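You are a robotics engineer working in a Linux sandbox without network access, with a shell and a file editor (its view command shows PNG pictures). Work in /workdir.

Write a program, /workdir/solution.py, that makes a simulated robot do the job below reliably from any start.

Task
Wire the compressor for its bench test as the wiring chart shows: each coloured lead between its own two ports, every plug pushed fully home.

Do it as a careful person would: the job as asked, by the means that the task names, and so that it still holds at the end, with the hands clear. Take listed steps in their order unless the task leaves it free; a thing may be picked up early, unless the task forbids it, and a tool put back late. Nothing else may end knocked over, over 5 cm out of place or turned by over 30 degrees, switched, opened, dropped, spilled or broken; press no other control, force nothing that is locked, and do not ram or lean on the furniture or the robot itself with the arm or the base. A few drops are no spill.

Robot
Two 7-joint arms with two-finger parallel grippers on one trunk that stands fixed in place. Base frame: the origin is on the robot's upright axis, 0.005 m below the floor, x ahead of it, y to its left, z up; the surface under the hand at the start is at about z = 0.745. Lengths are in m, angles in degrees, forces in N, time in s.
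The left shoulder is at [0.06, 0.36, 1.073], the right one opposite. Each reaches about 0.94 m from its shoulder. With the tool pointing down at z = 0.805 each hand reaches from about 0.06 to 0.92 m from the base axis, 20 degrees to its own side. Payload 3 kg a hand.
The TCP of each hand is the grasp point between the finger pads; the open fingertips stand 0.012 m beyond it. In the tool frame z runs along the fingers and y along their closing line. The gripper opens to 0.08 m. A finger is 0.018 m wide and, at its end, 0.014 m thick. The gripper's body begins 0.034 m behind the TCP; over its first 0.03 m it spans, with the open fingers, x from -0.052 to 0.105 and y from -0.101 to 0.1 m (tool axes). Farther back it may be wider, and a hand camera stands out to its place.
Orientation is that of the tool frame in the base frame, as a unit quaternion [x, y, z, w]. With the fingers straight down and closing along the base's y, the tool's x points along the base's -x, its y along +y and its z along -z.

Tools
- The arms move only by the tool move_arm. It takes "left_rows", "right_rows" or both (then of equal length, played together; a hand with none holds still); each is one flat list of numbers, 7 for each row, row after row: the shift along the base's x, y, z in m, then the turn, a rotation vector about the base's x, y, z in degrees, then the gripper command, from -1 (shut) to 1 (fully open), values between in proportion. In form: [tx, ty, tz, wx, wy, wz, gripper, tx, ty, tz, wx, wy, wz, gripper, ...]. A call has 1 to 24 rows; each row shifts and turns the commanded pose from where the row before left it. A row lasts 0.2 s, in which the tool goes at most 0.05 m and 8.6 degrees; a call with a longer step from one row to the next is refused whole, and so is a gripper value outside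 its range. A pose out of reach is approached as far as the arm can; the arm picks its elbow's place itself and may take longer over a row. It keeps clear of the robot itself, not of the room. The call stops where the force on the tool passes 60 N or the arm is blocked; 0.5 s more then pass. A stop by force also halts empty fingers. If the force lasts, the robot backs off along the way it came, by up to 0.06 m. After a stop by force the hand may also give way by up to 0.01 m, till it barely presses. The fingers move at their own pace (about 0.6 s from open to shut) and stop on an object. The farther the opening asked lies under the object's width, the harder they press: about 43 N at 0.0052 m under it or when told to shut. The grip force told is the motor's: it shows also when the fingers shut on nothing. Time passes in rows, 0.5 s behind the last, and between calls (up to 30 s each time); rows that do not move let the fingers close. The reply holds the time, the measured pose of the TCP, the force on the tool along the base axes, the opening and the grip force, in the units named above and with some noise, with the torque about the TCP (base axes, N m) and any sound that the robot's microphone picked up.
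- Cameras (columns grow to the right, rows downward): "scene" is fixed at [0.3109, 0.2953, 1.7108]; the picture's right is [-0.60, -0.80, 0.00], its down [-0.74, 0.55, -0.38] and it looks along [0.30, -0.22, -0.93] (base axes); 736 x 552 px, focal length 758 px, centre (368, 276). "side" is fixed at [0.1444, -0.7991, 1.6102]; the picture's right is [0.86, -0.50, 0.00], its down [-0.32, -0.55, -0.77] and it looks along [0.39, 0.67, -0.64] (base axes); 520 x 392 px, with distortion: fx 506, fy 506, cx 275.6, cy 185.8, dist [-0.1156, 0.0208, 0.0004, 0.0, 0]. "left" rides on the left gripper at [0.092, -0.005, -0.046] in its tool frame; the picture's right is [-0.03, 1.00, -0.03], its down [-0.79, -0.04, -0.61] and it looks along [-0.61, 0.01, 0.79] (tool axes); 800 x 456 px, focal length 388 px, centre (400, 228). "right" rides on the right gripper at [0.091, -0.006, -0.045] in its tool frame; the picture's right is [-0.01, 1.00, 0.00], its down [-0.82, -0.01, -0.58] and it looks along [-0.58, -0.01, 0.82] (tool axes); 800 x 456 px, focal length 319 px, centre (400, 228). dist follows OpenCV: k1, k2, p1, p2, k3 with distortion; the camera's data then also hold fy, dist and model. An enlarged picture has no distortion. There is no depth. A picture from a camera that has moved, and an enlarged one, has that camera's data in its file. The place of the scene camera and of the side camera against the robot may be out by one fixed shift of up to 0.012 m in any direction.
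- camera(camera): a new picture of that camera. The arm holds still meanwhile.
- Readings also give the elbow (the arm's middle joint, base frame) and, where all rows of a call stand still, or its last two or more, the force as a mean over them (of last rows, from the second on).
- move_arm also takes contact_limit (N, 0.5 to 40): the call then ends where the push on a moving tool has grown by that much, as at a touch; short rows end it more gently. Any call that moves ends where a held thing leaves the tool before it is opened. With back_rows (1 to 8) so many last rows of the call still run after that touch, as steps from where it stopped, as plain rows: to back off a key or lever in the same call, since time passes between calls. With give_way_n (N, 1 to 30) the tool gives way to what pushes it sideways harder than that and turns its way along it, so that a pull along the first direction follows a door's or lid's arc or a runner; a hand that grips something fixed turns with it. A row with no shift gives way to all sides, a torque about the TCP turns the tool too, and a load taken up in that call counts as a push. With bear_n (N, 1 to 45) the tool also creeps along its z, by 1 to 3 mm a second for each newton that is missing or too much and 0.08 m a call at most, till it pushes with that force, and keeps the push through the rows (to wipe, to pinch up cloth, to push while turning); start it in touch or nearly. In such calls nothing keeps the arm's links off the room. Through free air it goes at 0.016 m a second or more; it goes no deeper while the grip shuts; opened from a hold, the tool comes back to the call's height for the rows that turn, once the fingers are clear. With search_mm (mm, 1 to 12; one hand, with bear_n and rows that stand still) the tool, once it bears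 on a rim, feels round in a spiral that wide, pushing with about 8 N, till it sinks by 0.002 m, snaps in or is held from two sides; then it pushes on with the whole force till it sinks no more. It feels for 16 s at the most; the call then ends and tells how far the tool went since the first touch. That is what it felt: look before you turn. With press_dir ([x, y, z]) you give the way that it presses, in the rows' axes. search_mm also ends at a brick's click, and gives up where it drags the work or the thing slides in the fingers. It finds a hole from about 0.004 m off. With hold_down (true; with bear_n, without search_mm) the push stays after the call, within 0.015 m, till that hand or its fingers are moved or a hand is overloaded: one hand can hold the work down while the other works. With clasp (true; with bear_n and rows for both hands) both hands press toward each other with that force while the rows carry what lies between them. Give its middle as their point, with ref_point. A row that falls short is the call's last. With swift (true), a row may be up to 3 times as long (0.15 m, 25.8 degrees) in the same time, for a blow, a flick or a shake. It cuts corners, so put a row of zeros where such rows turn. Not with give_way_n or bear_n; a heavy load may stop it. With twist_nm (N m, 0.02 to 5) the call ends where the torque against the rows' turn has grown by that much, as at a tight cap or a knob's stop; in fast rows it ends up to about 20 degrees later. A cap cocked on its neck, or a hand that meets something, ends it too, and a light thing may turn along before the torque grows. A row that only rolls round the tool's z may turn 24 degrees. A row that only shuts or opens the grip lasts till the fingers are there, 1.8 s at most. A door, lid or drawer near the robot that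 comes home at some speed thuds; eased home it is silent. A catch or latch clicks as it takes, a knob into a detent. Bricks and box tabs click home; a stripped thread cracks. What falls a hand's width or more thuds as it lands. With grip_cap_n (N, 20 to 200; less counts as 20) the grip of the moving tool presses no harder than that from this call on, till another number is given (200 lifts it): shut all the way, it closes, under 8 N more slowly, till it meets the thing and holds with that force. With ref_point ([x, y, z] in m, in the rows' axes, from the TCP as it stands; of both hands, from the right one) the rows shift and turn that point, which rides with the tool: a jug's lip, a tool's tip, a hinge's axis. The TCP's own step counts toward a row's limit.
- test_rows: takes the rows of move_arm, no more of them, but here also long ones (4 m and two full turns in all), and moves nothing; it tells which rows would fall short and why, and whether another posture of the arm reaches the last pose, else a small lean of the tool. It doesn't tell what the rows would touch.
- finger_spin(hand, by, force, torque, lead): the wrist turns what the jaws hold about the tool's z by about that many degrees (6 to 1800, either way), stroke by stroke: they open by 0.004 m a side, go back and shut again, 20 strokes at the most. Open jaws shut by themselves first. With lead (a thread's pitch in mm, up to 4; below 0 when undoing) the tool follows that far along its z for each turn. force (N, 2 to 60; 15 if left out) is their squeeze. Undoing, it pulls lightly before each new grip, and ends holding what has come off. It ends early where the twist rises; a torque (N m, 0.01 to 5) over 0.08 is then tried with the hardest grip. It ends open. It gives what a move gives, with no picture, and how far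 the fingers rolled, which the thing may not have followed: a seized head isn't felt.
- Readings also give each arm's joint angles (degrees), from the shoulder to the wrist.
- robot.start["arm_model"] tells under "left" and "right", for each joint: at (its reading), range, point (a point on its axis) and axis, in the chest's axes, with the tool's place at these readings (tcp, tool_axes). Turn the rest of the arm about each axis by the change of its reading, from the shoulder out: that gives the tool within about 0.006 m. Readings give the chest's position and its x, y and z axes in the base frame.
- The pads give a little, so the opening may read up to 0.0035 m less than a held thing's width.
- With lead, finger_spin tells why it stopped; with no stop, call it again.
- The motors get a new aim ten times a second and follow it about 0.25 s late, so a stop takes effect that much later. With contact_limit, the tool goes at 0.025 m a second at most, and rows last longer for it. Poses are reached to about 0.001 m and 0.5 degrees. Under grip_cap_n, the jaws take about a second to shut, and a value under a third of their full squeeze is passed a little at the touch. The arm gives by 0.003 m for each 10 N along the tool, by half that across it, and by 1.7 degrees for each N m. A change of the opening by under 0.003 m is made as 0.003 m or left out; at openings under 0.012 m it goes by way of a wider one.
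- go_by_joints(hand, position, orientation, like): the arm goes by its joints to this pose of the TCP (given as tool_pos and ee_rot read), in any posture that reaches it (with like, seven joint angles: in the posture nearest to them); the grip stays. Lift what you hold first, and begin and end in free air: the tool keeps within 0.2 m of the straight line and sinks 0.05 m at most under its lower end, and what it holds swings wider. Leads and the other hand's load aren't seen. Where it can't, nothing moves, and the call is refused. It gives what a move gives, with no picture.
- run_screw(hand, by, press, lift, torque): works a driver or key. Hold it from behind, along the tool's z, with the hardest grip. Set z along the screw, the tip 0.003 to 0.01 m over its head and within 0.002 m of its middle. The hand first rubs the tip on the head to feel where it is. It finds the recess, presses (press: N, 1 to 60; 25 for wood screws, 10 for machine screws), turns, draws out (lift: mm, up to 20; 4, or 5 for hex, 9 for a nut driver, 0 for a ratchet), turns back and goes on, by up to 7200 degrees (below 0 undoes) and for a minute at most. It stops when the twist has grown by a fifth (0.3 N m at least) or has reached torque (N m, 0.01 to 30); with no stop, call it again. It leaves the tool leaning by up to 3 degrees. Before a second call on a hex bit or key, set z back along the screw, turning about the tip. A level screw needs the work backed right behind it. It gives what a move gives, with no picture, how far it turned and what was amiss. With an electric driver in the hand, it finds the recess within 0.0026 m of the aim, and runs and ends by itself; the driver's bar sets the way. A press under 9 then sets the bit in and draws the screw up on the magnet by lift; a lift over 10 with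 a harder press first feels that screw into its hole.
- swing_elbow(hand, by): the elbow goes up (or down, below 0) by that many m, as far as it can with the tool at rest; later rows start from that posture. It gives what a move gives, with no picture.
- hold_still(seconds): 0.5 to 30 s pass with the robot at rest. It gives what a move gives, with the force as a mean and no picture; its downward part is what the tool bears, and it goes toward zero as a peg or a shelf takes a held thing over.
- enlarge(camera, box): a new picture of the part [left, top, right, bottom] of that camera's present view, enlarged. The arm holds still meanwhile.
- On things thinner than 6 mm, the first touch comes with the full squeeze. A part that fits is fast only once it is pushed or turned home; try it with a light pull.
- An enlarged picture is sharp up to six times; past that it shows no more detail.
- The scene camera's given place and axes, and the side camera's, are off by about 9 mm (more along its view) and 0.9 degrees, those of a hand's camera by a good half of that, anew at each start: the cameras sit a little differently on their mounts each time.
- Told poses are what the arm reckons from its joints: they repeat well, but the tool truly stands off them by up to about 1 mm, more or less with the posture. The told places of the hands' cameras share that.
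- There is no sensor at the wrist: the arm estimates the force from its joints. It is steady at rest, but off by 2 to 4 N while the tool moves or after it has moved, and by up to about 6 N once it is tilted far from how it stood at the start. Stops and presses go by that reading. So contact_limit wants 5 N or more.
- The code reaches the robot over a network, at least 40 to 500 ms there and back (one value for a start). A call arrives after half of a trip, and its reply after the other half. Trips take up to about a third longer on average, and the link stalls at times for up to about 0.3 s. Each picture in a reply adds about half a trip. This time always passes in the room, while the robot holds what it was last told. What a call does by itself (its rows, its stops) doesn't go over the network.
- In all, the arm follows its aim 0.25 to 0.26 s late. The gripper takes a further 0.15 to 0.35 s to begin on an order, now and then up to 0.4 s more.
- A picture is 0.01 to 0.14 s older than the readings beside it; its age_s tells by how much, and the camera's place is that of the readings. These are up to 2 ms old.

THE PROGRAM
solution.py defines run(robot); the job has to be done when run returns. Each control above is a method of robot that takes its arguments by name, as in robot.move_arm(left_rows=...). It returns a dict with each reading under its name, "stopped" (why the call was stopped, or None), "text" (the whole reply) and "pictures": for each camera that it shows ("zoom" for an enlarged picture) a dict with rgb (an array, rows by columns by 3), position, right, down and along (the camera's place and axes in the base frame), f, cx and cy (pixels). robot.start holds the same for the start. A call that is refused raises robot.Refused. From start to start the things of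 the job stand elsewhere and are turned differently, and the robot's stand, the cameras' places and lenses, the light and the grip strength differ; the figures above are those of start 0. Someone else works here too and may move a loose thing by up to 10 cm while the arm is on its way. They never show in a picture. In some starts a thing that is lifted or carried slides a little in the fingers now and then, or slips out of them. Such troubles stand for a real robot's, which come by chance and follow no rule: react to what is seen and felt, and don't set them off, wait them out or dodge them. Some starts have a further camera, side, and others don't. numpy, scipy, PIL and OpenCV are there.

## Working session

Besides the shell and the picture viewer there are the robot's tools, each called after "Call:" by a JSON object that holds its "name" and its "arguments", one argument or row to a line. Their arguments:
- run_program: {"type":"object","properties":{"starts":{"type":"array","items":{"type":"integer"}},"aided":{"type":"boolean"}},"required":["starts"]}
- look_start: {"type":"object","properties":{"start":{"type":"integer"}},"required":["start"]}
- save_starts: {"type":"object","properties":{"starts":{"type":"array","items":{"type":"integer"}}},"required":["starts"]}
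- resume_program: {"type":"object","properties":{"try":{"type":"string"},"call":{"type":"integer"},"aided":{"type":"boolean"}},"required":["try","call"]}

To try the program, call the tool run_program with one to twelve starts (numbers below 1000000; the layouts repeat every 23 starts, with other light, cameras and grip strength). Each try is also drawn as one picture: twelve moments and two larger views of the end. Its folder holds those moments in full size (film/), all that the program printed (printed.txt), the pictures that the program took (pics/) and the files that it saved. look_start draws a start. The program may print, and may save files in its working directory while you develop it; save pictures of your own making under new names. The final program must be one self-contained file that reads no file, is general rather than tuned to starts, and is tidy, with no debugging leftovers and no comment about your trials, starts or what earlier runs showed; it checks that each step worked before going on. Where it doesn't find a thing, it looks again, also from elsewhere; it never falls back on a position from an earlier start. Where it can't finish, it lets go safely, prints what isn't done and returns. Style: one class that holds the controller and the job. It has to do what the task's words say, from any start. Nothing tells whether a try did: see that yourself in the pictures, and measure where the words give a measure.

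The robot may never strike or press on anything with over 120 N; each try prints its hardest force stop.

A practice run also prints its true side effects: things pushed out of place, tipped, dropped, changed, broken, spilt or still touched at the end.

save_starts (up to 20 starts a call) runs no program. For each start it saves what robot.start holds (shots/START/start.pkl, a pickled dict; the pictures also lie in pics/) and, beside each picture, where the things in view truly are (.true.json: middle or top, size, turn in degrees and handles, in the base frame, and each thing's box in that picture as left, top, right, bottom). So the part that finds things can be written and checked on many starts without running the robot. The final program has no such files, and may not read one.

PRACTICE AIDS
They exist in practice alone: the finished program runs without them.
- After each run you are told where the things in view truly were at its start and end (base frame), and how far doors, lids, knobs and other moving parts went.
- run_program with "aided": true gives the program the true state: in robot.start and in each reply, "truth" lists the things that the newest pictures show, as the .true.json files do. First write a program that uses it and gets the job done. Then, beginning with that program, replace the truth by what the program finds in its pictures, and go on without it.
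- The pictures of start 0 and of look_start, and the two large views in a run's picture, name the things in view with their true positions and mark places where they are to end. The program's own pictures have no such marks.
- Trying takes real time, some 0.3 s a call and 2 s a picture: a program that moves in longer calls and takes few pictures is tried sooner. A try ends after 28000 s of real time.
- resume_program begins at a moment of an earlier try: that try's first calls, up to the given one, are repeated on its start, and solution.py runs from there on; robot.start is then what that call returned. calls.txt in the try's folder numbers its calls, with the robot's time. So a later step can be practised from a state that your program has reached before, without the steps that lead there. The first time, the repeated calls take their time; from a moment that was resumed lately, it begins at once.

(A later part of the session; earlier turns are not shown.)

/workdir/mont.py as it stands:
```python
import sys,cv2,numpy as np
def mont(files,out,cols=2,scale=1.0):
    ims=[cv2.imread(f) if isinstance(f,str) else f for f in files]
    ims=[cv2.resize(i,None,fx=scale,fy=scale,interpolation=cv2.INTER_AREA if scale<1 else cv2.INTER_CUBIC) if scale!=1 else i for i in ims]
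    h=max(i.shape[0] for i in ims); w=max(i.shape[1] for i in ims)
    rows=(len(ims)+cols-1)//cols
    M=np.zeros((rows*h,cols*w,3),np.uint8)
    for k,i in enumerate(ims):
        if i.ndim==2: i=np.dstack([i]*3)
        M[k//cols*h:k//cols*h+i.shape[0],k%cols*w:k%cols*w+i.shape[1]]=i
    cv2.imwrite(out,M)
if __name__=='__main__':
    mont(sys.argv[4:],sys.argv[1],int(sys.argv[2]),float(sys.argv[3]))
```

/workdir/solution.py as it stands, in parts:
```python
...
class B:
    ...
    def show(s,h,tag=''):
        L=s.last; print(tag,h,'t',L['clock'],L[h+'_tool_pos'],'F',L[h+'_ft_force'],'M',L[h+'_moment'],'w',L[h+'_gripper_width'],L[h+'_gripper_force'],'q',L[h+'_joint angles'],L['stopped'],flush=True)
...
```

View /workdir/v/a.png

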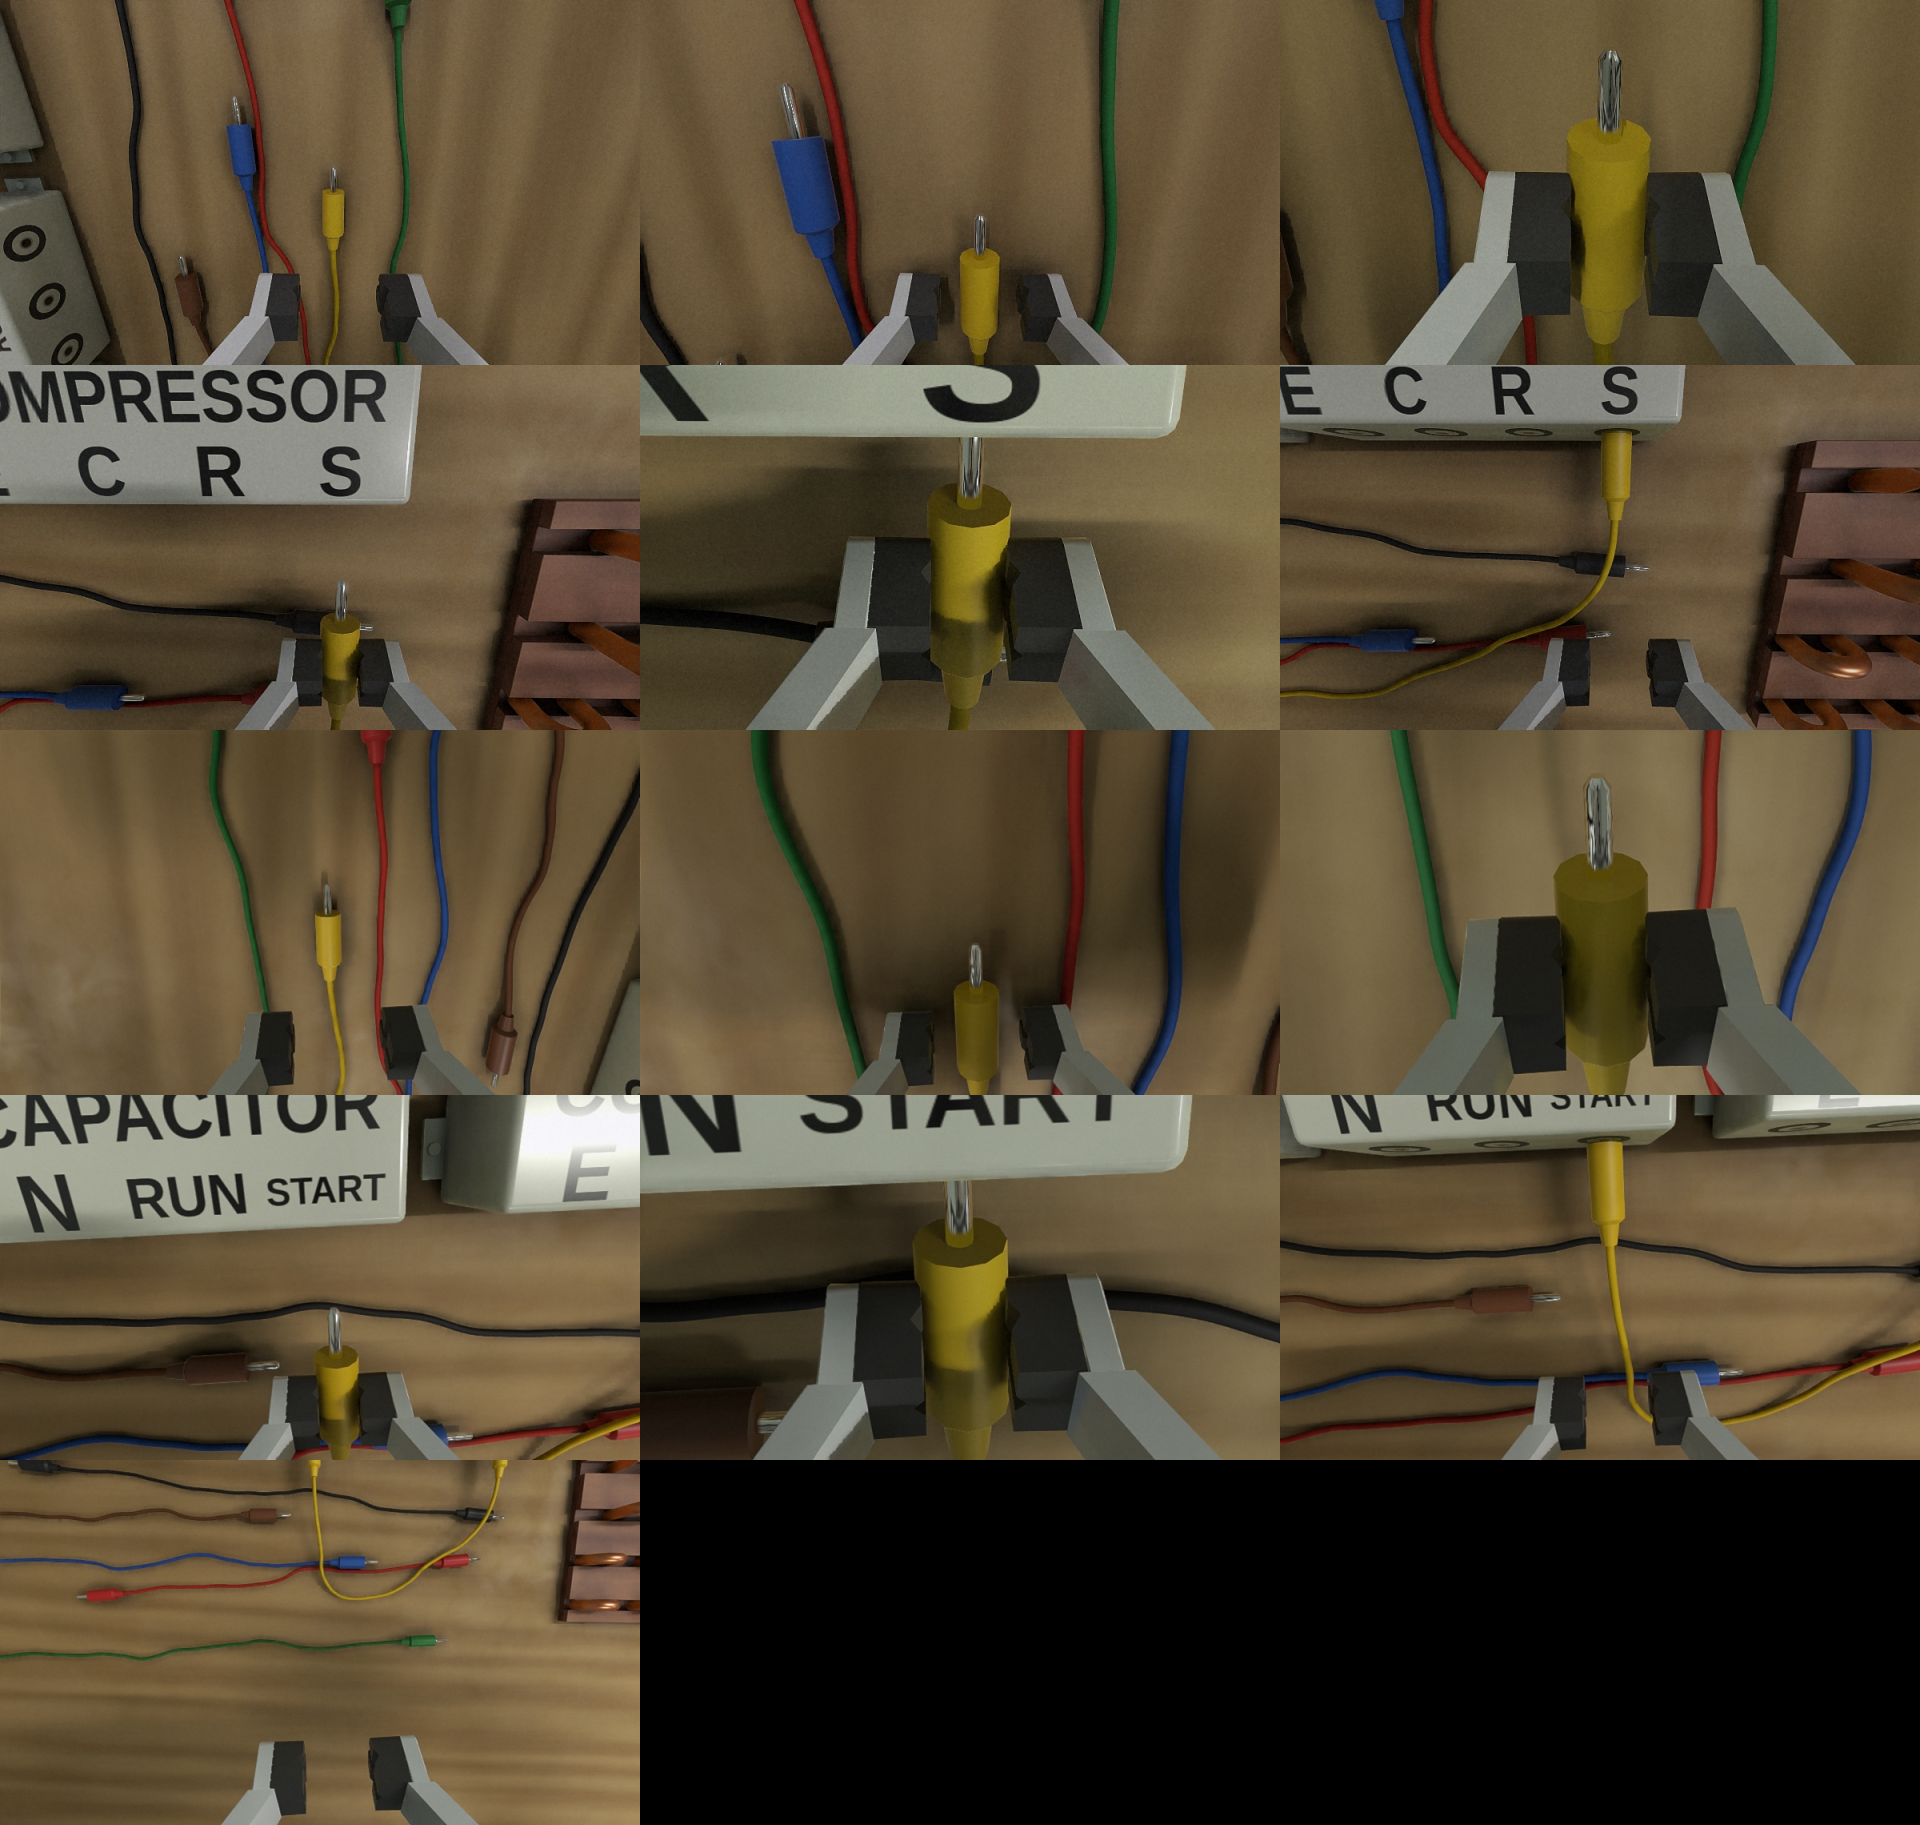

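```bash
cd /workdir; df -h . | tail -1; mkdir -p src; cat > src/a_head.py <<'E'
"""Wire the compressor for its bench test."""
from types import SimpleNamespace as Record

import cv2
import numpy as np
from scipy import ndimage
from scipy.optimize import least_squares
from scipy.spatial.transform import Rotation

HANDS = {"left": 1, "right": -1}
UP = np.array([0.0, 0.0, 1.0])
BOXES = (3, 2, 3, 4)
RING_RADIUS = 0.011
PORT_HEIGHT = 0.030
TABLE_GUESS = 0.745


def level(heading):
    """Horizontal unit vector of a heading in degrees."""
    return np.array([np.cos(np.radians(heading)), np.sin(np.radians(heading)), 0.0])


def tool_axes(angles):
    """Tool axes for (heading of the camera's side, lean of the fingers toward it, roll about the heading)."""
    heading, lean, roll = angles
    return Rotation.from_euler("ZXY", [heading, 180 + roll, lean], degrees=True).as_matrix()


def project(view, points):
    """Pixel indices (column, row) of points in a view."""
    local = (points - view.position) @ view.axes
    return view.centre + view.f * local[..., :2] / np.maximum(local[..., 2:], 1e-3)


def rays(view, pixels):
    """Directions of the sight lines through pixels."""
    flat = (np.asarray(pixels) - view.centre) / view.f
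    return np.concatenate([flat, np.ones_like(flat[..., :1])], axis=-1) @ view.axes.T


def sample(image, pixels):
    """The image's values at a grid of pixels, NaN outside it."""
    pixels = pixels.astype(np.float32)
    return cv2.remap(image, pixels[..., 0], pixels[..., 1], cv2.INTER_LINEAR, borderValue=(np.nan,) * 4)


def ring_scores(view, middle, across, half_size, cell):
    """How much each point of an upright patch looks like a port; returns the points and their scores."""
    a, b = np.meshgrid(*(np.arange(-round(h / cell), round(h / cell) + 1) * cell for h in half_size))
    points = middle + a[..., None] * across + b[..., None] * UP
    patch = sample(view.grey, project(view, points))
    reach = round(1.25 * RING_RADIUS / cell)
    radius = np.hypot(*np.mgrid[-reach:reach + 1, -reach:reach + 1]) * cell / RING_RADIUS
    model = np.interp(radius, [0.12, 0.38, 0.55, 0.71, 0.92, 1.08], [0, 1, 1, 0, 0, 1]).astype(np.float32)
    scores = np.pad(cv2.matchTemplate(np.nan_to_num(patch), model, cv2.TM_CCOEFF_NORMED), reach)
    scores[ndimage.maximum_filter(np.isnan(patch), 2 * reach + 1)] = 0
    return points, scores


def spot_ports(view):
    """Rough places of everything in a view that looks like a port, as rows of x, y, z and score."""
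    height = TABLE_GUESS + PORT_HEIGHT
    found = []
    for distance in 0.14 * 1.08 ** np.arange(18):
        middle = np.array([view.position[0] + distance, view.position[1], height])
        points, scores = ring_scores(view, middle, level(90), (0.32, 0.035), 0.001)
        peaks = (scores > 0.6) & (scores == ndimage.maximum_filter(scores, 15))
        for point, score in zip(points[peaks], scores[peaks]):
            sight = point - view.position
            found.append([*(view.position + sight * (height - view.position[2]) / sight[2]), score])
    return found


def port_row(spots):
    """The twelve ports, left to right, from spots that lie in one line and in the boxes' pattern; else None."""
    kept = []
    for spot in sorted(spots, key=lambda s: -s[3]):
        if all(np.hypot(spot[0] - k[0], spot[1] - k[1]) > 0.022 for k in kept):
            kept.append(spot)
    if len(kept) < sum(BOXES):
        return None
    kept = np.array(kept)
    lines = [np.abs((kept[:, :3] - spot[:3]) @ level(yaw)) < 0.012 for spot in kept for yaw in range(-20, 21)]
    row = kept[max(lines, key=lambda near: np.sum(kept[near, 3] ** 4))]
    row = row[:sum(BOXES), :3]
    row = row[np.argsort(-row[:, 1])]
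    gaps = -np.diff(row[:, 1])
    if len(row) < sum(BOXES) or list(np.flatnonzero(gaps > 1.4 * np.median(gaps)) + 1) != list(np.cumsum(BOXES)[:-1]):
        return None
    return row


def locate_port(view, port, across):
    """The pixel of the port's middle, looked for near where it is expected; None if it doesn't show."""
    cell = 0.0004
    points, scores = ring_scores(view, port, across, (0.030, 0.036), cell)
    row, column = np.unravel_index(np.argmax(scores), scores.shape)
    around = scores[row - 1:row + 2, column - 1:column + 2]
    if scores[row, column] < 0.75 or around.min() <= 0:
        return None
    a, b = ((s[0] - s[2]) / (2 * (s[0] - 2 * s[1] + s[2])) for s in (around[1], around[:, 1]))
    return project(view, points[row, column] + cell * (a * across + b * UP))


def remount(view, mount):
    """The view with its camera shifted, turned and refocused by the seven numbers of mount."""
    return Record(**{**vars(view), "position": view.position + view.axes @ mount[:3], "f": view.f * (1 + mount[6]),
                     "axes": view.axes @ Rotation.from_rotvec(mount[3:6]).as_matrix()})
E
cat > e4.py <<'E'
import pickle,time
np.set_printoptions(precision=4,suppress=True,linewidth=200)
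class W:
    def __init__(s,robot):
        s.robot=robot; s.reading=robot.start; s.aim={}; s.grip={h:1. for h in HANDS}; s.log=[]
        for h in HANDS:
            s.aim[h]=np.r_[0,0,0,180.*HANDS[h],0,0]; s.aim[h]=s.measured(h)
    def measured(s,h):
        hd,roll,lean=(Rotation.from_quat(s.reading[h+'_ee_rot'])*Rotation.from_euler('x',180,degrees=True)).as_euler('ZXY',degrees=True)
        hd=s.aim[h][3]+(hd-s.aim[h][3]+180)%360-180
        return np.r_[s.reading[h+'_tool_pos'],hd,-lean,roll]
    def go(s,goals,step=0.045,**k):
        n=max(int(np.ceil(max(np.linalg.norm((g-s.aim[h])[:3])/step,np.linalg.norm((g-s.aim[h])[3:])/7,1))) for h,g in goals.items())
        rows={}
        for h,g in goals.items():
            P=np.linspace(s.aim[h],g,n+1)
            rows[h]=[[*(b[:3]-a[:3]),*Rotation.from_matrix(tool_axes(b[3:])@tool_axes(a[3:]).T).as_rotvec(degrees=True),s.grip[h]] for a,b in zip(P,P[1:])]
        for i in range(0,n,24):
            s.reading=s.robot.move_arm(**{h+'_rows':np.ravel(r[i:i+24]).tolist() for h,r in rows.items()},**k)
        for h,g in goals.items():
            s.aim[h]=np.array(g,float); m=s.measured(h); e=m-g
            print(h,np.round(g,3),'err',(e[:3]*1000).round(1),e[3:].round(1),s.reading[h+'_joint angles'],s.reading[h+'_ft_force'],{k:v for k,v in s.reading.items() if not k.startswith(('left_','right_','chest')) and 'joints allow' not in k and v and k not in('text','truth','pictures','clock')})
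            if s.reading['stopped']: s.aim[h]=m
    def look(s,h,tag):
        P=s.robot.camera(camera=h)['pictures'][h]
        s.log.append((tag,h,s.measured(h)))
        return Record(grey=cv2.cvtColor(P['rgb'],cv2.COLOR_RGB2GRAY).astype('f'),position=P['position'],axes=np.column_stack([P['right'],P['down'],P['along']]),f=P['f'],centre=np.array([P['cx'],P['cy']])-.5)
def run(robot):
    w=W(robot); out={'log':w.log}
    try:
        w.go({'left':np.r_[0.6,0.27,0.95,180,-5,0],'right':np.r_[0.6,-0.13,0.95,-180,-5,0]})
        V={h:w.look(h,'first') for h in HANDS}
        row=port_row(spot_ports(V['left'])+spot_ports(V['right'])); print(row)
        if row is None: return
        d=row[0]-row[-1]; yaw=np.degrees(np.arctan2(d[1],d[0]))-90; ax=level(yaw); ay=level(yaw+90); O=row[0]-UP*PORT_HEIGHT
        def B(x,y,z,hd,l,r): return np.r_[O+x*ax+y*ay+z*UP,hd+yaw,l,r]
        park={'left':np.r_[0.42,0.40,1.05,90,10,0],'right':np.r_[0.42,-0.36,1.05,-90,10,0]}
        for h,sg in HANDS.items():
            o='left' if h=='right' else 'right'; y=-0.12 if h=='left' else -0.42
            for i,(x,dy,z,hd,l,r) in enumerate([(-.07,0,.12,180,5,0),(-.08,-.04,.12,135,0,0),(-.12,-.05,.10,90,20,0),(-.17,-.05,.10,90,25,-25),(-.16,-.03,.10,45,30,0),(-.13,0,.10,15,38,0)]):
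                w.go({h:B(x,y+sg*dy,z,sg*hd,l,-sg*r),**({o:np.r_[park[o][:3],w.aim[o][3:]]} if i==0 else {})}); w.look(h,'cal')
            w.grip[h]=-.5
            w.go({h:B(-.37,y,.012,sg*90,20,0)}); w.go({h:B(-.37,y,-.015,sg*90,20,0)},step=0.002,contact_limit=6); out['touch'+h]=(w.measured(h),w.reading[h+'_ft_force'])
            w.grip[h]=1
            w.go({h:B(-.3,y,.25,sg*60,20,0)}) if h=='right' else w.go({h:park[h]})
        w.go({'left':B(-.2,-.03,.27,20,28,0),'right':B(-.2,-.48,.27,-20,28,0)})
        for h in HANDS: w.look(h,'s1')
        w.go({'left':B(-.25,-.03,.27,180,10,0),'right':B(-.25,-.48,.27,-180,10,0)})
        for h in HANDS: w.look(h,'s2')
        print(robot.test_rows(left_rows=[0.5,0,0,0,0,0,1]))
        print(robot.test_rows(left_rows=[0.05,0,0,0,0,0,1]))
    finally: pickle.dump(out,open('log.pkl','wb'))
E
cat src/a_head.py e4.py > solution.py
python3 - <<'E'
import pickle,time
from solution import *
print(tool_axes((0,25,0)),tool_axes((90,0,25)))
for s in range(0,40,2):
    S=pickle.load(open(f'shots/{s}/start.pkl','rb'))['pictures'];sp=[];t=time.time()
    for h in HANDS:
        P=S[h];sp+=spot_ports(Record(grey=cv2.cvtColor(P['rgb'],cv2.COLOR_RGB2GRAY).astype('f'),position=P['position'],axes=np.column_stack([P['right'],P['down'],P['along']]),f=P['f'],centre=np.array([P['cx'],P['cy']])-.5))
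    r=port_row(sp);print(s,len(sp),None if r is None else (r[0],r[-1]),round(time.time()-t,2))
E
```

```text
/dev/vda        252G  1.8G   80G   3% /
[[ 0.9063  0.      0.4226]
 [ 0.     -1.     -0.    ]
 [ 0.4226  0.     -0.9063]] [[ 0.      0.9063 -0.4226]
 [ 1.     -0.      0.    ]
 [ 0.     -0.4226 -0.9063]]
0 25 None 0.21
2 16 None 0.18
4 21 (array([0.7682, 0.3461, 0.775 ]), array([ 0.8003, -0.2073,  0.775 ])) 0.16
6 25 (array([0.8094, 0.2783, 0.775 ]), array([ 0.7744, -0.2929,  0.775 ])) 0.17
8 30 (array([0.7481, 0.3227, 0.775 ]), array([ 0.7729, -0.2564,  0.775 ])) 0.16
10 27 (array([0.8015, 0.3005, 0.775 ]), array([ 0.7651, -0.268 ,  0.775 ])) 0.17
12 23 (array([0.7811, 0.3328, 0.775 ]), array([ 0.805 , -0.2333,  0.775 ])) 0.17
14 29 (array([0.7581, 0.3881, 0.775 ]), array([ 0.7479, -0.191 ,  0.775 ])) 0.18
16 34 (array([0.749 , 0.3185, 0.775 ]), array([ 0.7463, -0.2472,  0.775 ])) 0.23
18 32 (array([0.7826, 0.295 , 0.775 ]), array([ 0.759 , -0.2836,  0.775 ])) 0.18
20 25 (array([0.7549, 0.3984, 0.775 ]), array([ 0.8133, -0.1765,  0.775 ])) 0.19
22 21 (array([0.7708, 0.4001, 0.775 ]), array([ 0.809 , -0.1578,  0.775 ])) 0.17
24 21 (array([0.7309, 0.3839, 0.775 ]), array([ 0.7951, -0.1724,  0.775 ])) 0.17
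26 28 (array([0.7712, 0.385 , 0.775 ]), array([ 0.7542, -0.1789,  0.775 ])) 0.17
28 11 None 0.16
30 31 (array([0.751 , 0.3438, 0.775 ]), array([ 0.7158, -0.2246,  0.775 ])) 0.18
32 30 (array([0.7546, 0.361 , 0.775 ]), array([ 0.7831, -0.2171,  0.775 ])) 0.17
34 28 (array([0.7836, 0.3688, 0.775 ]), array([ 0.7904, -0.2151,  0.775 ])) 0.21
36 20 None 0.19
38 30 (array([0.739 , 0.4034, 0.775 ]), array([ 0.8065, -0.1687,  0.775 ])) 0.17
```

```bash
cd /workdir; sed -i 's/l,-sg\*r)/l,sg*r)/' e4.py; cat src/a_head.py e4.py > solution.py
```

```text
(no output)
```

Call:
{"name": "run_program", "arguments": {
  "starts": [14],
  "aided": true
}}

```text
start 14: the program ran to its end; ended at 60 s after 41 calls; force stops 0; side effects: none; picture: runs/006_start14/film.png
truly, at the start (base frame, m): brown test lead middle [0.696, 0.286, 0.745]; brown test plug middle [0.697, 0.476, 0.748], turned 171.0 degrees; brown test plug middle [0.71, 0.094, 0.748], turned -1.0 degrees; black test lead middle [0.698, 0.079, 0.744]; black test plug middle [0.734, 0.344, 0.748], turned 177.0 degrees; black test plug middle [0.66, -0.185, 0.748], turned 5.0 degrees; blue test lead middle [0.691, 0.249, 0.748]; blue test plug middle [0.748, 0.479, 0.748], turned -143.0 degrees; blue test plug middle [0.614, 0.021, 0.748], turned -11.0 degrees; red test lead middle [0.588, 0.035, 0.744]; red test plug middle [0.562, 0.256, 0.748], turned 15.0 degrees; red test plug middle [0.613, -0.186, 0.748], turned 17.0 degrees; yellow test lead middle [0.661, 0.192, 0.746]; yellow test plug middle [0.598, 0.403, 0.748], turned 12.0 degrees; yellow test plug middle [0.705, -0.022, 0.748], turned -10.0 degrees; green test lead middle [0.528, 0.101, 0.744]
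truly, at the end (base frame, m): brown test lead middle [0.696, 0.286, 0.745]; brown test plug middle [0.697, 0.476, 0.748], turned 171.0 degrees; brown test plug middle [0.71, 0.094, 0.748], turned -1.0 degrees; black test lead middle [0.698, 0.079, 0.744]; black test plug middle [0.734, 0.344, 0.748], turned 177.0 degrees; black test plug middle [0.66, -0.185, 0.748], turned 5.0 degrees; blue test lead middle [0.691, 0.249, 0.748]; blue test plug middle [0.748, 0.479, 0.748], turned -143.0 degrees; blue test plug middle [0.614, 0.021, 0.748], turned -11.0 degrees; red test lead middle [0.588, 0.035, 0.744]; red test plug middle [0.562, 0.256, 0.748], turned 15.0 degrees; red test plug middle [0.613, -0.186, 0.748], turned 17.0 degrees; yellow test lead middle [0.661, 0.192, 0.746]; yellow test plug middle [0.598, 0.403, 0.748], turned 12.0 degrees; yellow test plug middle [0.705, -0.022, 0.748], turned -10.0 degrees; green test lead middle [0.528, 0.101, 0.744]
[0.711, 0.121, 0.748], [0.711, 0.121, 0.748], [0.692, 0.45, 0.748]], 'top_z': 0.748}, {'name': 'brown test plug', 'centre': [0.697, 0.476, 0.748], 'size': [0.014, 0.014, 0.054], 'yaw': 171.0, 'tilt': 90, 'foot_top_z': [0.739, 0.758]}, {'name': 'brown test plug', 'centre': [0.71, 0.094, 0.748], 'size': [0.014, 0.014, 0.054], 'yaw': -1.0, 'tilt': 90, 'foot_top_z': [0.739, 0.758]}, {'name': 'black test lead', 'centre': [0.698, 0.079, 0.744], 'corners': [[0.664, -0.158, 0.748], [0.664, -0.158, 0.748], [0.731, 0.317, 0.748], [0.731, 0.317, 0.748]], 'top_z': 0.748}, {'name': 'black test plug', 'centre': [0.734, 0.344, 0.748], 'size': [0.014, 0.014, 0.054], 'yaw': 177.0, 'tilt': 90, 'foot_top_z': [0.741, 0.756]}, {'name': 'black test plug', 'centre': [0.66, -0.185, 0.748], 'size': [0.014, 0.014, 0.054], 'yaw': 5.0, 'tilt':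 90, 'foot_top_z': [0.741, 0.756]}, {'name': 'blue test lead', 'centre': [0.691, 0.249, 0.748], 'corners': [[0.62, 0.048, 0.748], [0.62, 0.048, 0.748], [0.749, 0.452, 0.748], [0.749, 0.452, 0.748]], 'top_z': 0.758}, {'name': 'blue test plug', 'centre': [0.748, 0.479, 0.748], 'size': [0.014, 0.014, 0.054], 'yaw': -143.0, 'tilt': 90, 'foot_top_z': [0.741, 0.756]}, {'name': 'blue test plug', 'centre': [0.614, 0.021, 0.748], 'size': [0.014, 0.014, 0.054], 'yaw': -11.0, 'tilt': 90, 'foot_top_z': [0.741, 0.756]}, {'name': 'red test lead', 'centre': [0.588, 0.035, 0.744], 'corners': [[0.565, 0.229, 0.748], [0.61, -0.159, 0.748], [0.61, -0.159, 0.748], [0.565, 0.229, 0.748]], 'top_z': 0.748}, {'name': 'red test plug', 'centre': [0.562, 0.256, 0.748], 'size': [0.014, 0.014, 0.054], 'yaw': 15.0, 'tilt': 90, 'foot_top_z': [0.741, 0.756]}, {'name': 'red test plug', 'centre': [0.613, -0.186, 0.748], 'size': [0.014, 0.014, 0.054], 'yaw': 17.0, 'tilt': 90, 'foot_top_z': [0.741, 0.756]}, {'name': 'yellow test lead', 'centre': [0.661, 0.192, 0.746], 'corners': [[0.604, 0.377, 0.748], [0.705, 0.005, 0.748], [0.705, 0.005, 0.748], [0.604, 0.377, 0.748]], 'top_z': 0.748}, {'name': 'yellow test plug', 'centre': [0.598, 0.403, 0.748], 'size': [0.014, 0.014, 0.054], 'yaw': 12.0, 'tilt': 90, 'foot_top_z': [0.741, 0.756]}, {'name': 'yellow test plug', 'centre': [0.705, -0.022, 0.748], 'size': [0.014, 0.014, 0.054], 'yaw': -10.0, 'tilt': 90, 'foot_top_z': [0.741, 0.756]}, {'name': 'green test lead', 'centre': [0.528, 0.101, 0.744], 'corners': [[0.526, 0.376, 0.748], [0.531, -0.174, 0.748], [0.531, -0.174, 0.748], [0.526, 0.376, 0.748]], 'top_z': 0.748}], 'pictures': {}}
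```

```bash
cd /workdir; R=runs/006_start14; tail -n +13 $R/printed.txt | tr -s ' ' | cut -c1-420; python3 mont.py v/a.png 4 0.6 $(ls $R/pics/*.png | grep -v -e 000_ -e scene)
```

```text
 [ 0.7507 -0.149 0.775 ]
 [ 0.7484 -0.1903 0.775 ]]
left [ 0.684 0.275 0.865 179.297 5. 0. ] err [ 1.1 -0.1 0.4] [ 0. 0. -0.1] [-3.8, 32.3, 12.6, 104.4, -8.3, 49.3, 12.1] [-0.1, 2.7, 0.1] {}
right [ 0.42 -0.36 1.05 -180. -5. 0. ] err [ 0.2 -1.1 0.4] [-0.1 0.1 -0. ] [9.8, -35.9, -9.9, 156.7, -7.2, 54.2, 5.6] [0.2, 0.7, 0.3] {}
left [ 0.674 0.235 0.865 134.297 0. 0. ] err [0.9 0.1 0.5] [-0.2 0.1 0. ] [-8.0, 31.0, 20.6, 109.6, -15.6, 42.3, -24.3] [-0.1, 1.5, -1.3] {}
left [ 0.633 0.225 0.845 89.297 20. 0. ] err [1. 0.4 0.3] [-0.1 0.1 0.1] [-0.7, 30.7, 19.2, 111.9, -38.2, 51.5, -46.8] [-0.5, 4.5, -0.2] {}
left [ 0.583 0.226 0.845 89.297 25. -25. ] err [-0.1 0. 0.7] [ 0.2 -0.4 -0.2] [9.9, 20.3, 8.8, 130.7, -72.5, 35.9, -3.5] [-0.9, 4.3, 1.3] {}
left [ 0.594 0.246 0.845 44.297 30. 0. ] err [1.2 0.2 0.5] [-0.1 0.2 0. ] [2.7, 20.6, 11.4, 130.4, -70.2, 30.9, -60.3] [-1.1, 1.0, 0.5] {}
left [ 0.624 0.275 0.845 14.297 38. 0. ] err [ 0.7 -0.3 0.9] [-0. 0. 0.2] [-2.8, 23.5, 8.0, 126.2, -113.7, 15.5, -52.5] [-0.7, 2.7, 2.1] {}
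left [ 0.384 0.278 0.757 89.297 20. 0. ] err [ 0.9 -0.7 0.9] [ 0.2 0.2 -0.2] [1.2, 17.8, 12.1, 154.5, -63.5, 26.3, -15.7] [-0.2, 2.9, 2.5] {}
left [ 0.384 0.278 0.73 89.297 20. 0. ] err [ 1.1 -0. 26.1] [ 0. 0.2 -0. ] [1.3, 18.2, 11.9, 154.3, -64.0, 26.3, -15.6] [-0.4, 3.3, 2.6] {'stopped': "stopped in row 3 (left hand): the force on the tool changed by as much as was asked; the commanded pose now lies on the row's line, as far along as the tool got", 'stopped in row 3 (left hand)': "the force on the tool changed by as much as was asked; the commanded pose 
left [ 0.42 0.4 1.05 90. 10. 0. ] err [ 0.1 -0.6 0.2] [-0.1 -0.4 0. ] [-1.7, -32.2, -0.5, 153.5, -11.5, 58.8, -86.3] [-1.0, 0.5, -0.7] {}
right [ 0.68 -0.025 0.865 -180.703 5. 0. ] err [ 0.6 -1.9 1.6] [ 0.1 -0.2 0. ] [25.2, 43.3, 3.1, 84.1, 0.2, 56.9, 28.1] [-0.1, -0.1, -0.7] {}
left [ 0.42 0.4 1.05 90. 10. 0. ] err [ 0.2 -0.7 0. ] [-0.1 -0.3 0. ] [-1.7, -32.2, -0.4, 153.5, -11.6, 58.8, -86.1] [-1.4, 2.5, -0.6] {}
right [ 0.671 0.015 0.865 -135.703 0. 0. ] err [ 0.8 -2.3 2.1] [0.1 0.3 0. ] [23.1, 43.7, 10.4, 84.8, -9.2, 52.6, -8.0] [0.7, 0.6, 0.3] {}
right [ 0.631 0.025 0.845 -90.703 20. 0. ] err [-0.3 -1.2 0.4] [-0. 0. -0.] [29.3, 48.3, 11.5, 78.7, -25.9, 69.0, -38.6] [1.0, 0.1, 1.3] {}
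right [ 0.581 0.026 0.845 -90.703 25. 25. ] err [-0.2 -0.8 0.8] [-0.2 -0.2 0. ] [41.8, 36.9, 2.0, 101.4, -46.7, 53.5, -7.6] [0.8, -0.1, 0.5] {}
right [ 0.591 0.006 0.845 -45.703 30. 0. ] err [ 0.3 -1.3 0.7] [ 0.1 0.2 -0. ] [31.8, 35.2, 9.3, 104.5, -49.3, 49.7, -59.1] [0.3, 0.1, -1.0] {}
right [ 0.62 -0.025 0.845 -15.703 38. 0. ] err [-0.3 -0.9 0.8] [ 0.2 0.2 -0.2] [30.3, 32.1, 2.6, 112.5, -76.8, 29.6, -64.7] [-0.1, 0.8, -0.8] {}
right [ 0.38 -0.022 0.757 -90.703 20. 0. ] err [-0. -2.1 1.2] [-0.4 0.1 0.4] [35.1, 29.7, 13.1, 129.7, -31.3, 41.0, -14.2] [0.9, 0.8, 1.1] {}
right [ 0.38 -0.022 0.73 -90.703 20. 0. ] err [-0.3 -2.4 26.4] [-0.1 0.1 0.2] [35.0, 30.0, 13.1, 129.5, -31.4, 41.0, -14.4] [-0.1, 0.4, 1.5] {'stopped': "stopped in row 3 (right hand): the force on the tool changed by as much as was asked; the commanded pose now lies on the row's line, as far along as the tool got", 'stopped in row 3 (right hand)': "the force on the tool changed by as much as was asked; the commanded
right [ 0.45 -0.023 0.995 -60.703 20. 0. ] err [0.1 0.8 0.1] [ 0.2 0. -0.3] [26.9, 3.6, 19.8, 125.7, -23.6, 59.6, -59.1] [0.9, 0.5, -1.4] {}
left [ 0.555 0.366 1.015 19.297 28. 0. ] err [ 0.1 -1. -0.3] [-0.2 -0.2 0. ] [5.8, -12.2, -8.1, 150.1, -32.5, 17.7, -134.5] [-0.2, 3.6, 0.7] {}
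right [ 0.55 -0.084 1.015 -20.703 28. 0. ] err [-0.6 0.7 -0. ] [ 0.2 0. -0.2] [19.5, 0.8, 13.5, 131.1, -39.1, 37.4, -97.2] [1.1, 0.1, -1.1] {}
left [ 0.505 0.367 1.015 179.297 10. 0. ] err [ 0.4 -1.6 -0.4] [ 0.1 -0.4 0.2] [-3.0, -8.2, 2.4, 135.0, 0.3, 62.8, -1.5] [-0.3, 2.4, 1.1] {}
right [ 0.5 -0.083 1.015 -180.703 10. 0. ] err [-0.8 -0.6 -0.2] [-0.2 0.1 -0. ] [21.3, 3.3, 9.4, 121.6, 5.3, 63.9, 28.9] [1.9, 0.6, 0.0] {}
{'stopped': None, 'text': 'left hand would fall short: row 1 (row 1: the arm is stretched; short by 0.192 m and 0.0 degrees; no clear posture reaches the last pose from here)', 'left hand would fall short': 'row 1 (row 1: the arm is stretched; short by 0.192 m and 0.0 degrees; no clear posture reaches the last pose from here)', 'truth': [{'name': 'brown test lead', 'centre': [0.696, 0.286, 0.745], 'corners': [[0.692,
{'stopped': None, 'text': 'every row is in reach', 'every row is in reach': '', 'truth': [{'name': 'brown test lead', 'centre': [0.696, 0.286, 0.745], 'corners': [[0.692, 0.45, 0.748], [0.711, 0.121, 0.748], [0.711, 0.121, 0.748], [0.692, 0.45, 0.748]], 'top_z': 0.748}, {'name': 'brown test plug', 'centre': [0.697, 0.476, 0.748], 'size': [0.014, 0.014, 0.054], 'yaw': 171.0, 'tilt': 90, 'foot_top_z': [0.739, 0.758]}, 
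```

View /workdir/v/a.png

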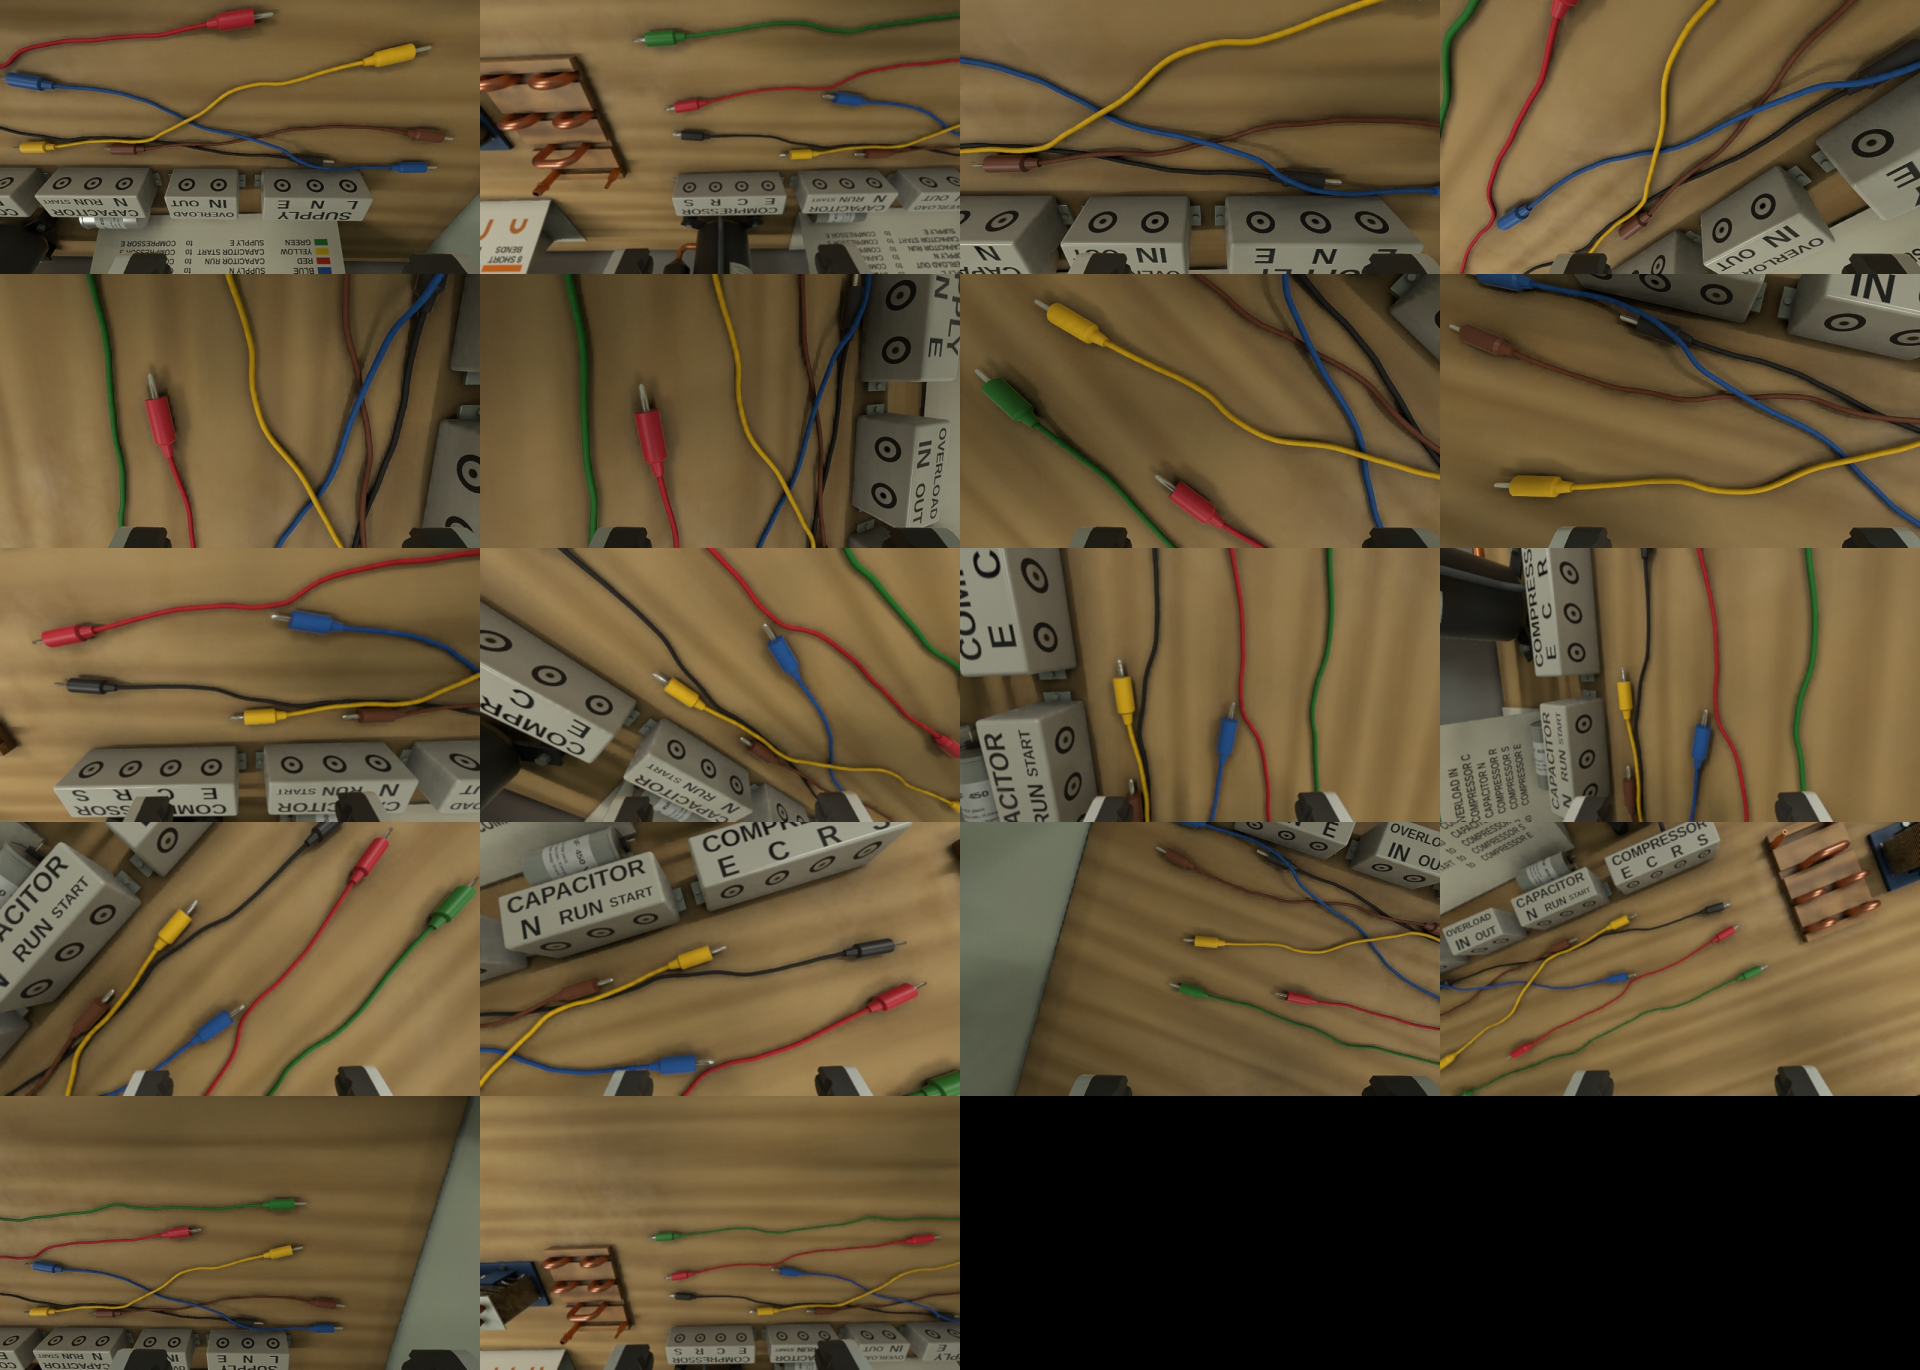

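```bash
cd /workdir; python3 - <<'E'
import re
s=open('e4.py').read()
s=s.replace("[(-.07,0,.12,180,5,0),(-.08,-.04,.12,135,0,0),(-.12,-.05,.10,90,20,0),(-.17,-.05,.10,90,25,-25),(-.16,-.03,.10,45,30,0),(-.13,0,.10,15,38,0)]","[(-.06,0,.12,180,-8,0),(-.07,-.02,.12,135,0,-10),(-.15,-.03,.11,90,5,-30),(-.10,-.07,.10,90,20,-10),(-.11,-.06,.10,50,22,-22)]")
s=s.replace("B(-.37,y,.012,","B(-.37,y,.032,").replace("step=0.002,contact","step=0.003,contact")
s=s.replace("w.go({h:B(-.3,y,.25,sg*60,20,0)})","w.go({h:B(-.3,y,.25,sg*60,15,0)})")
s=s.replace("B(-.2,-.03,.27,20,28,0),'right':B(-.2,-.48,.27,-20,28,0)","B(-.15,-.02,.32,0,18,0),'right':B(-.15,-.48,.32,0,18,0)")
i=s.index("        w.go({'left':B(-.25"); j=s.index("    finally")
s=s[:i]+s[j:]
s=s.replace("        park={","        w.go({'left':B(-.12,-.13,.36,180,-25,0),'right':B(-.2,-.55,.3,-180,-5,0)}); w.look('left','chart')\n        park={")
s=s.replace("            print(h,np.round","            if np.abs(e[:3]).max()>0.003 and not k: print(h,np.round").replace("; print(row)","")
open('e4.py','w').write(s)
import pickle,numpy as np
from scipy.spatial.transform import Rotation as Rot
A=[]
for s in range(40):
    d=pickle.load(open(f'shots/{s}/start.pkl','rb'))
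    for h in('left','right'):
        P=d['pictures'][h];R=Rot.from_quat(d[h+'_ee_rot']).as_matrix();p=R.T@(P['position']-d[h+'_tool_pos']);a=R.T@P['along']
        pitch=np.degrees(np.arctan2(-a[0],a[2]));half=np.degrees(np.arctan(228/P['f']))
        A.append([*p*1000,pitch,half,pitch-half,pitch+half-np.degrees(np.arctan2(p[0]-.009,.012-p[2]))])
A=np.array(A);np.set_printoptions(precision=1,suppress=True);print(A.min(0),A.max(0),np.sort(A[:,-1])[:10])
E
cat src/a_head.py e4.py > solution.py
```

```text
[ 79.5  -7.7 -48.9  29.3  29.4  -5.3   5. ] [ 95.    5.3 -41.8  39.3  35.6   9.2  20.4] [5.  5.1 6.2 6.3 6.9 7.1 7.3 7.7 8.3 8.3]
```

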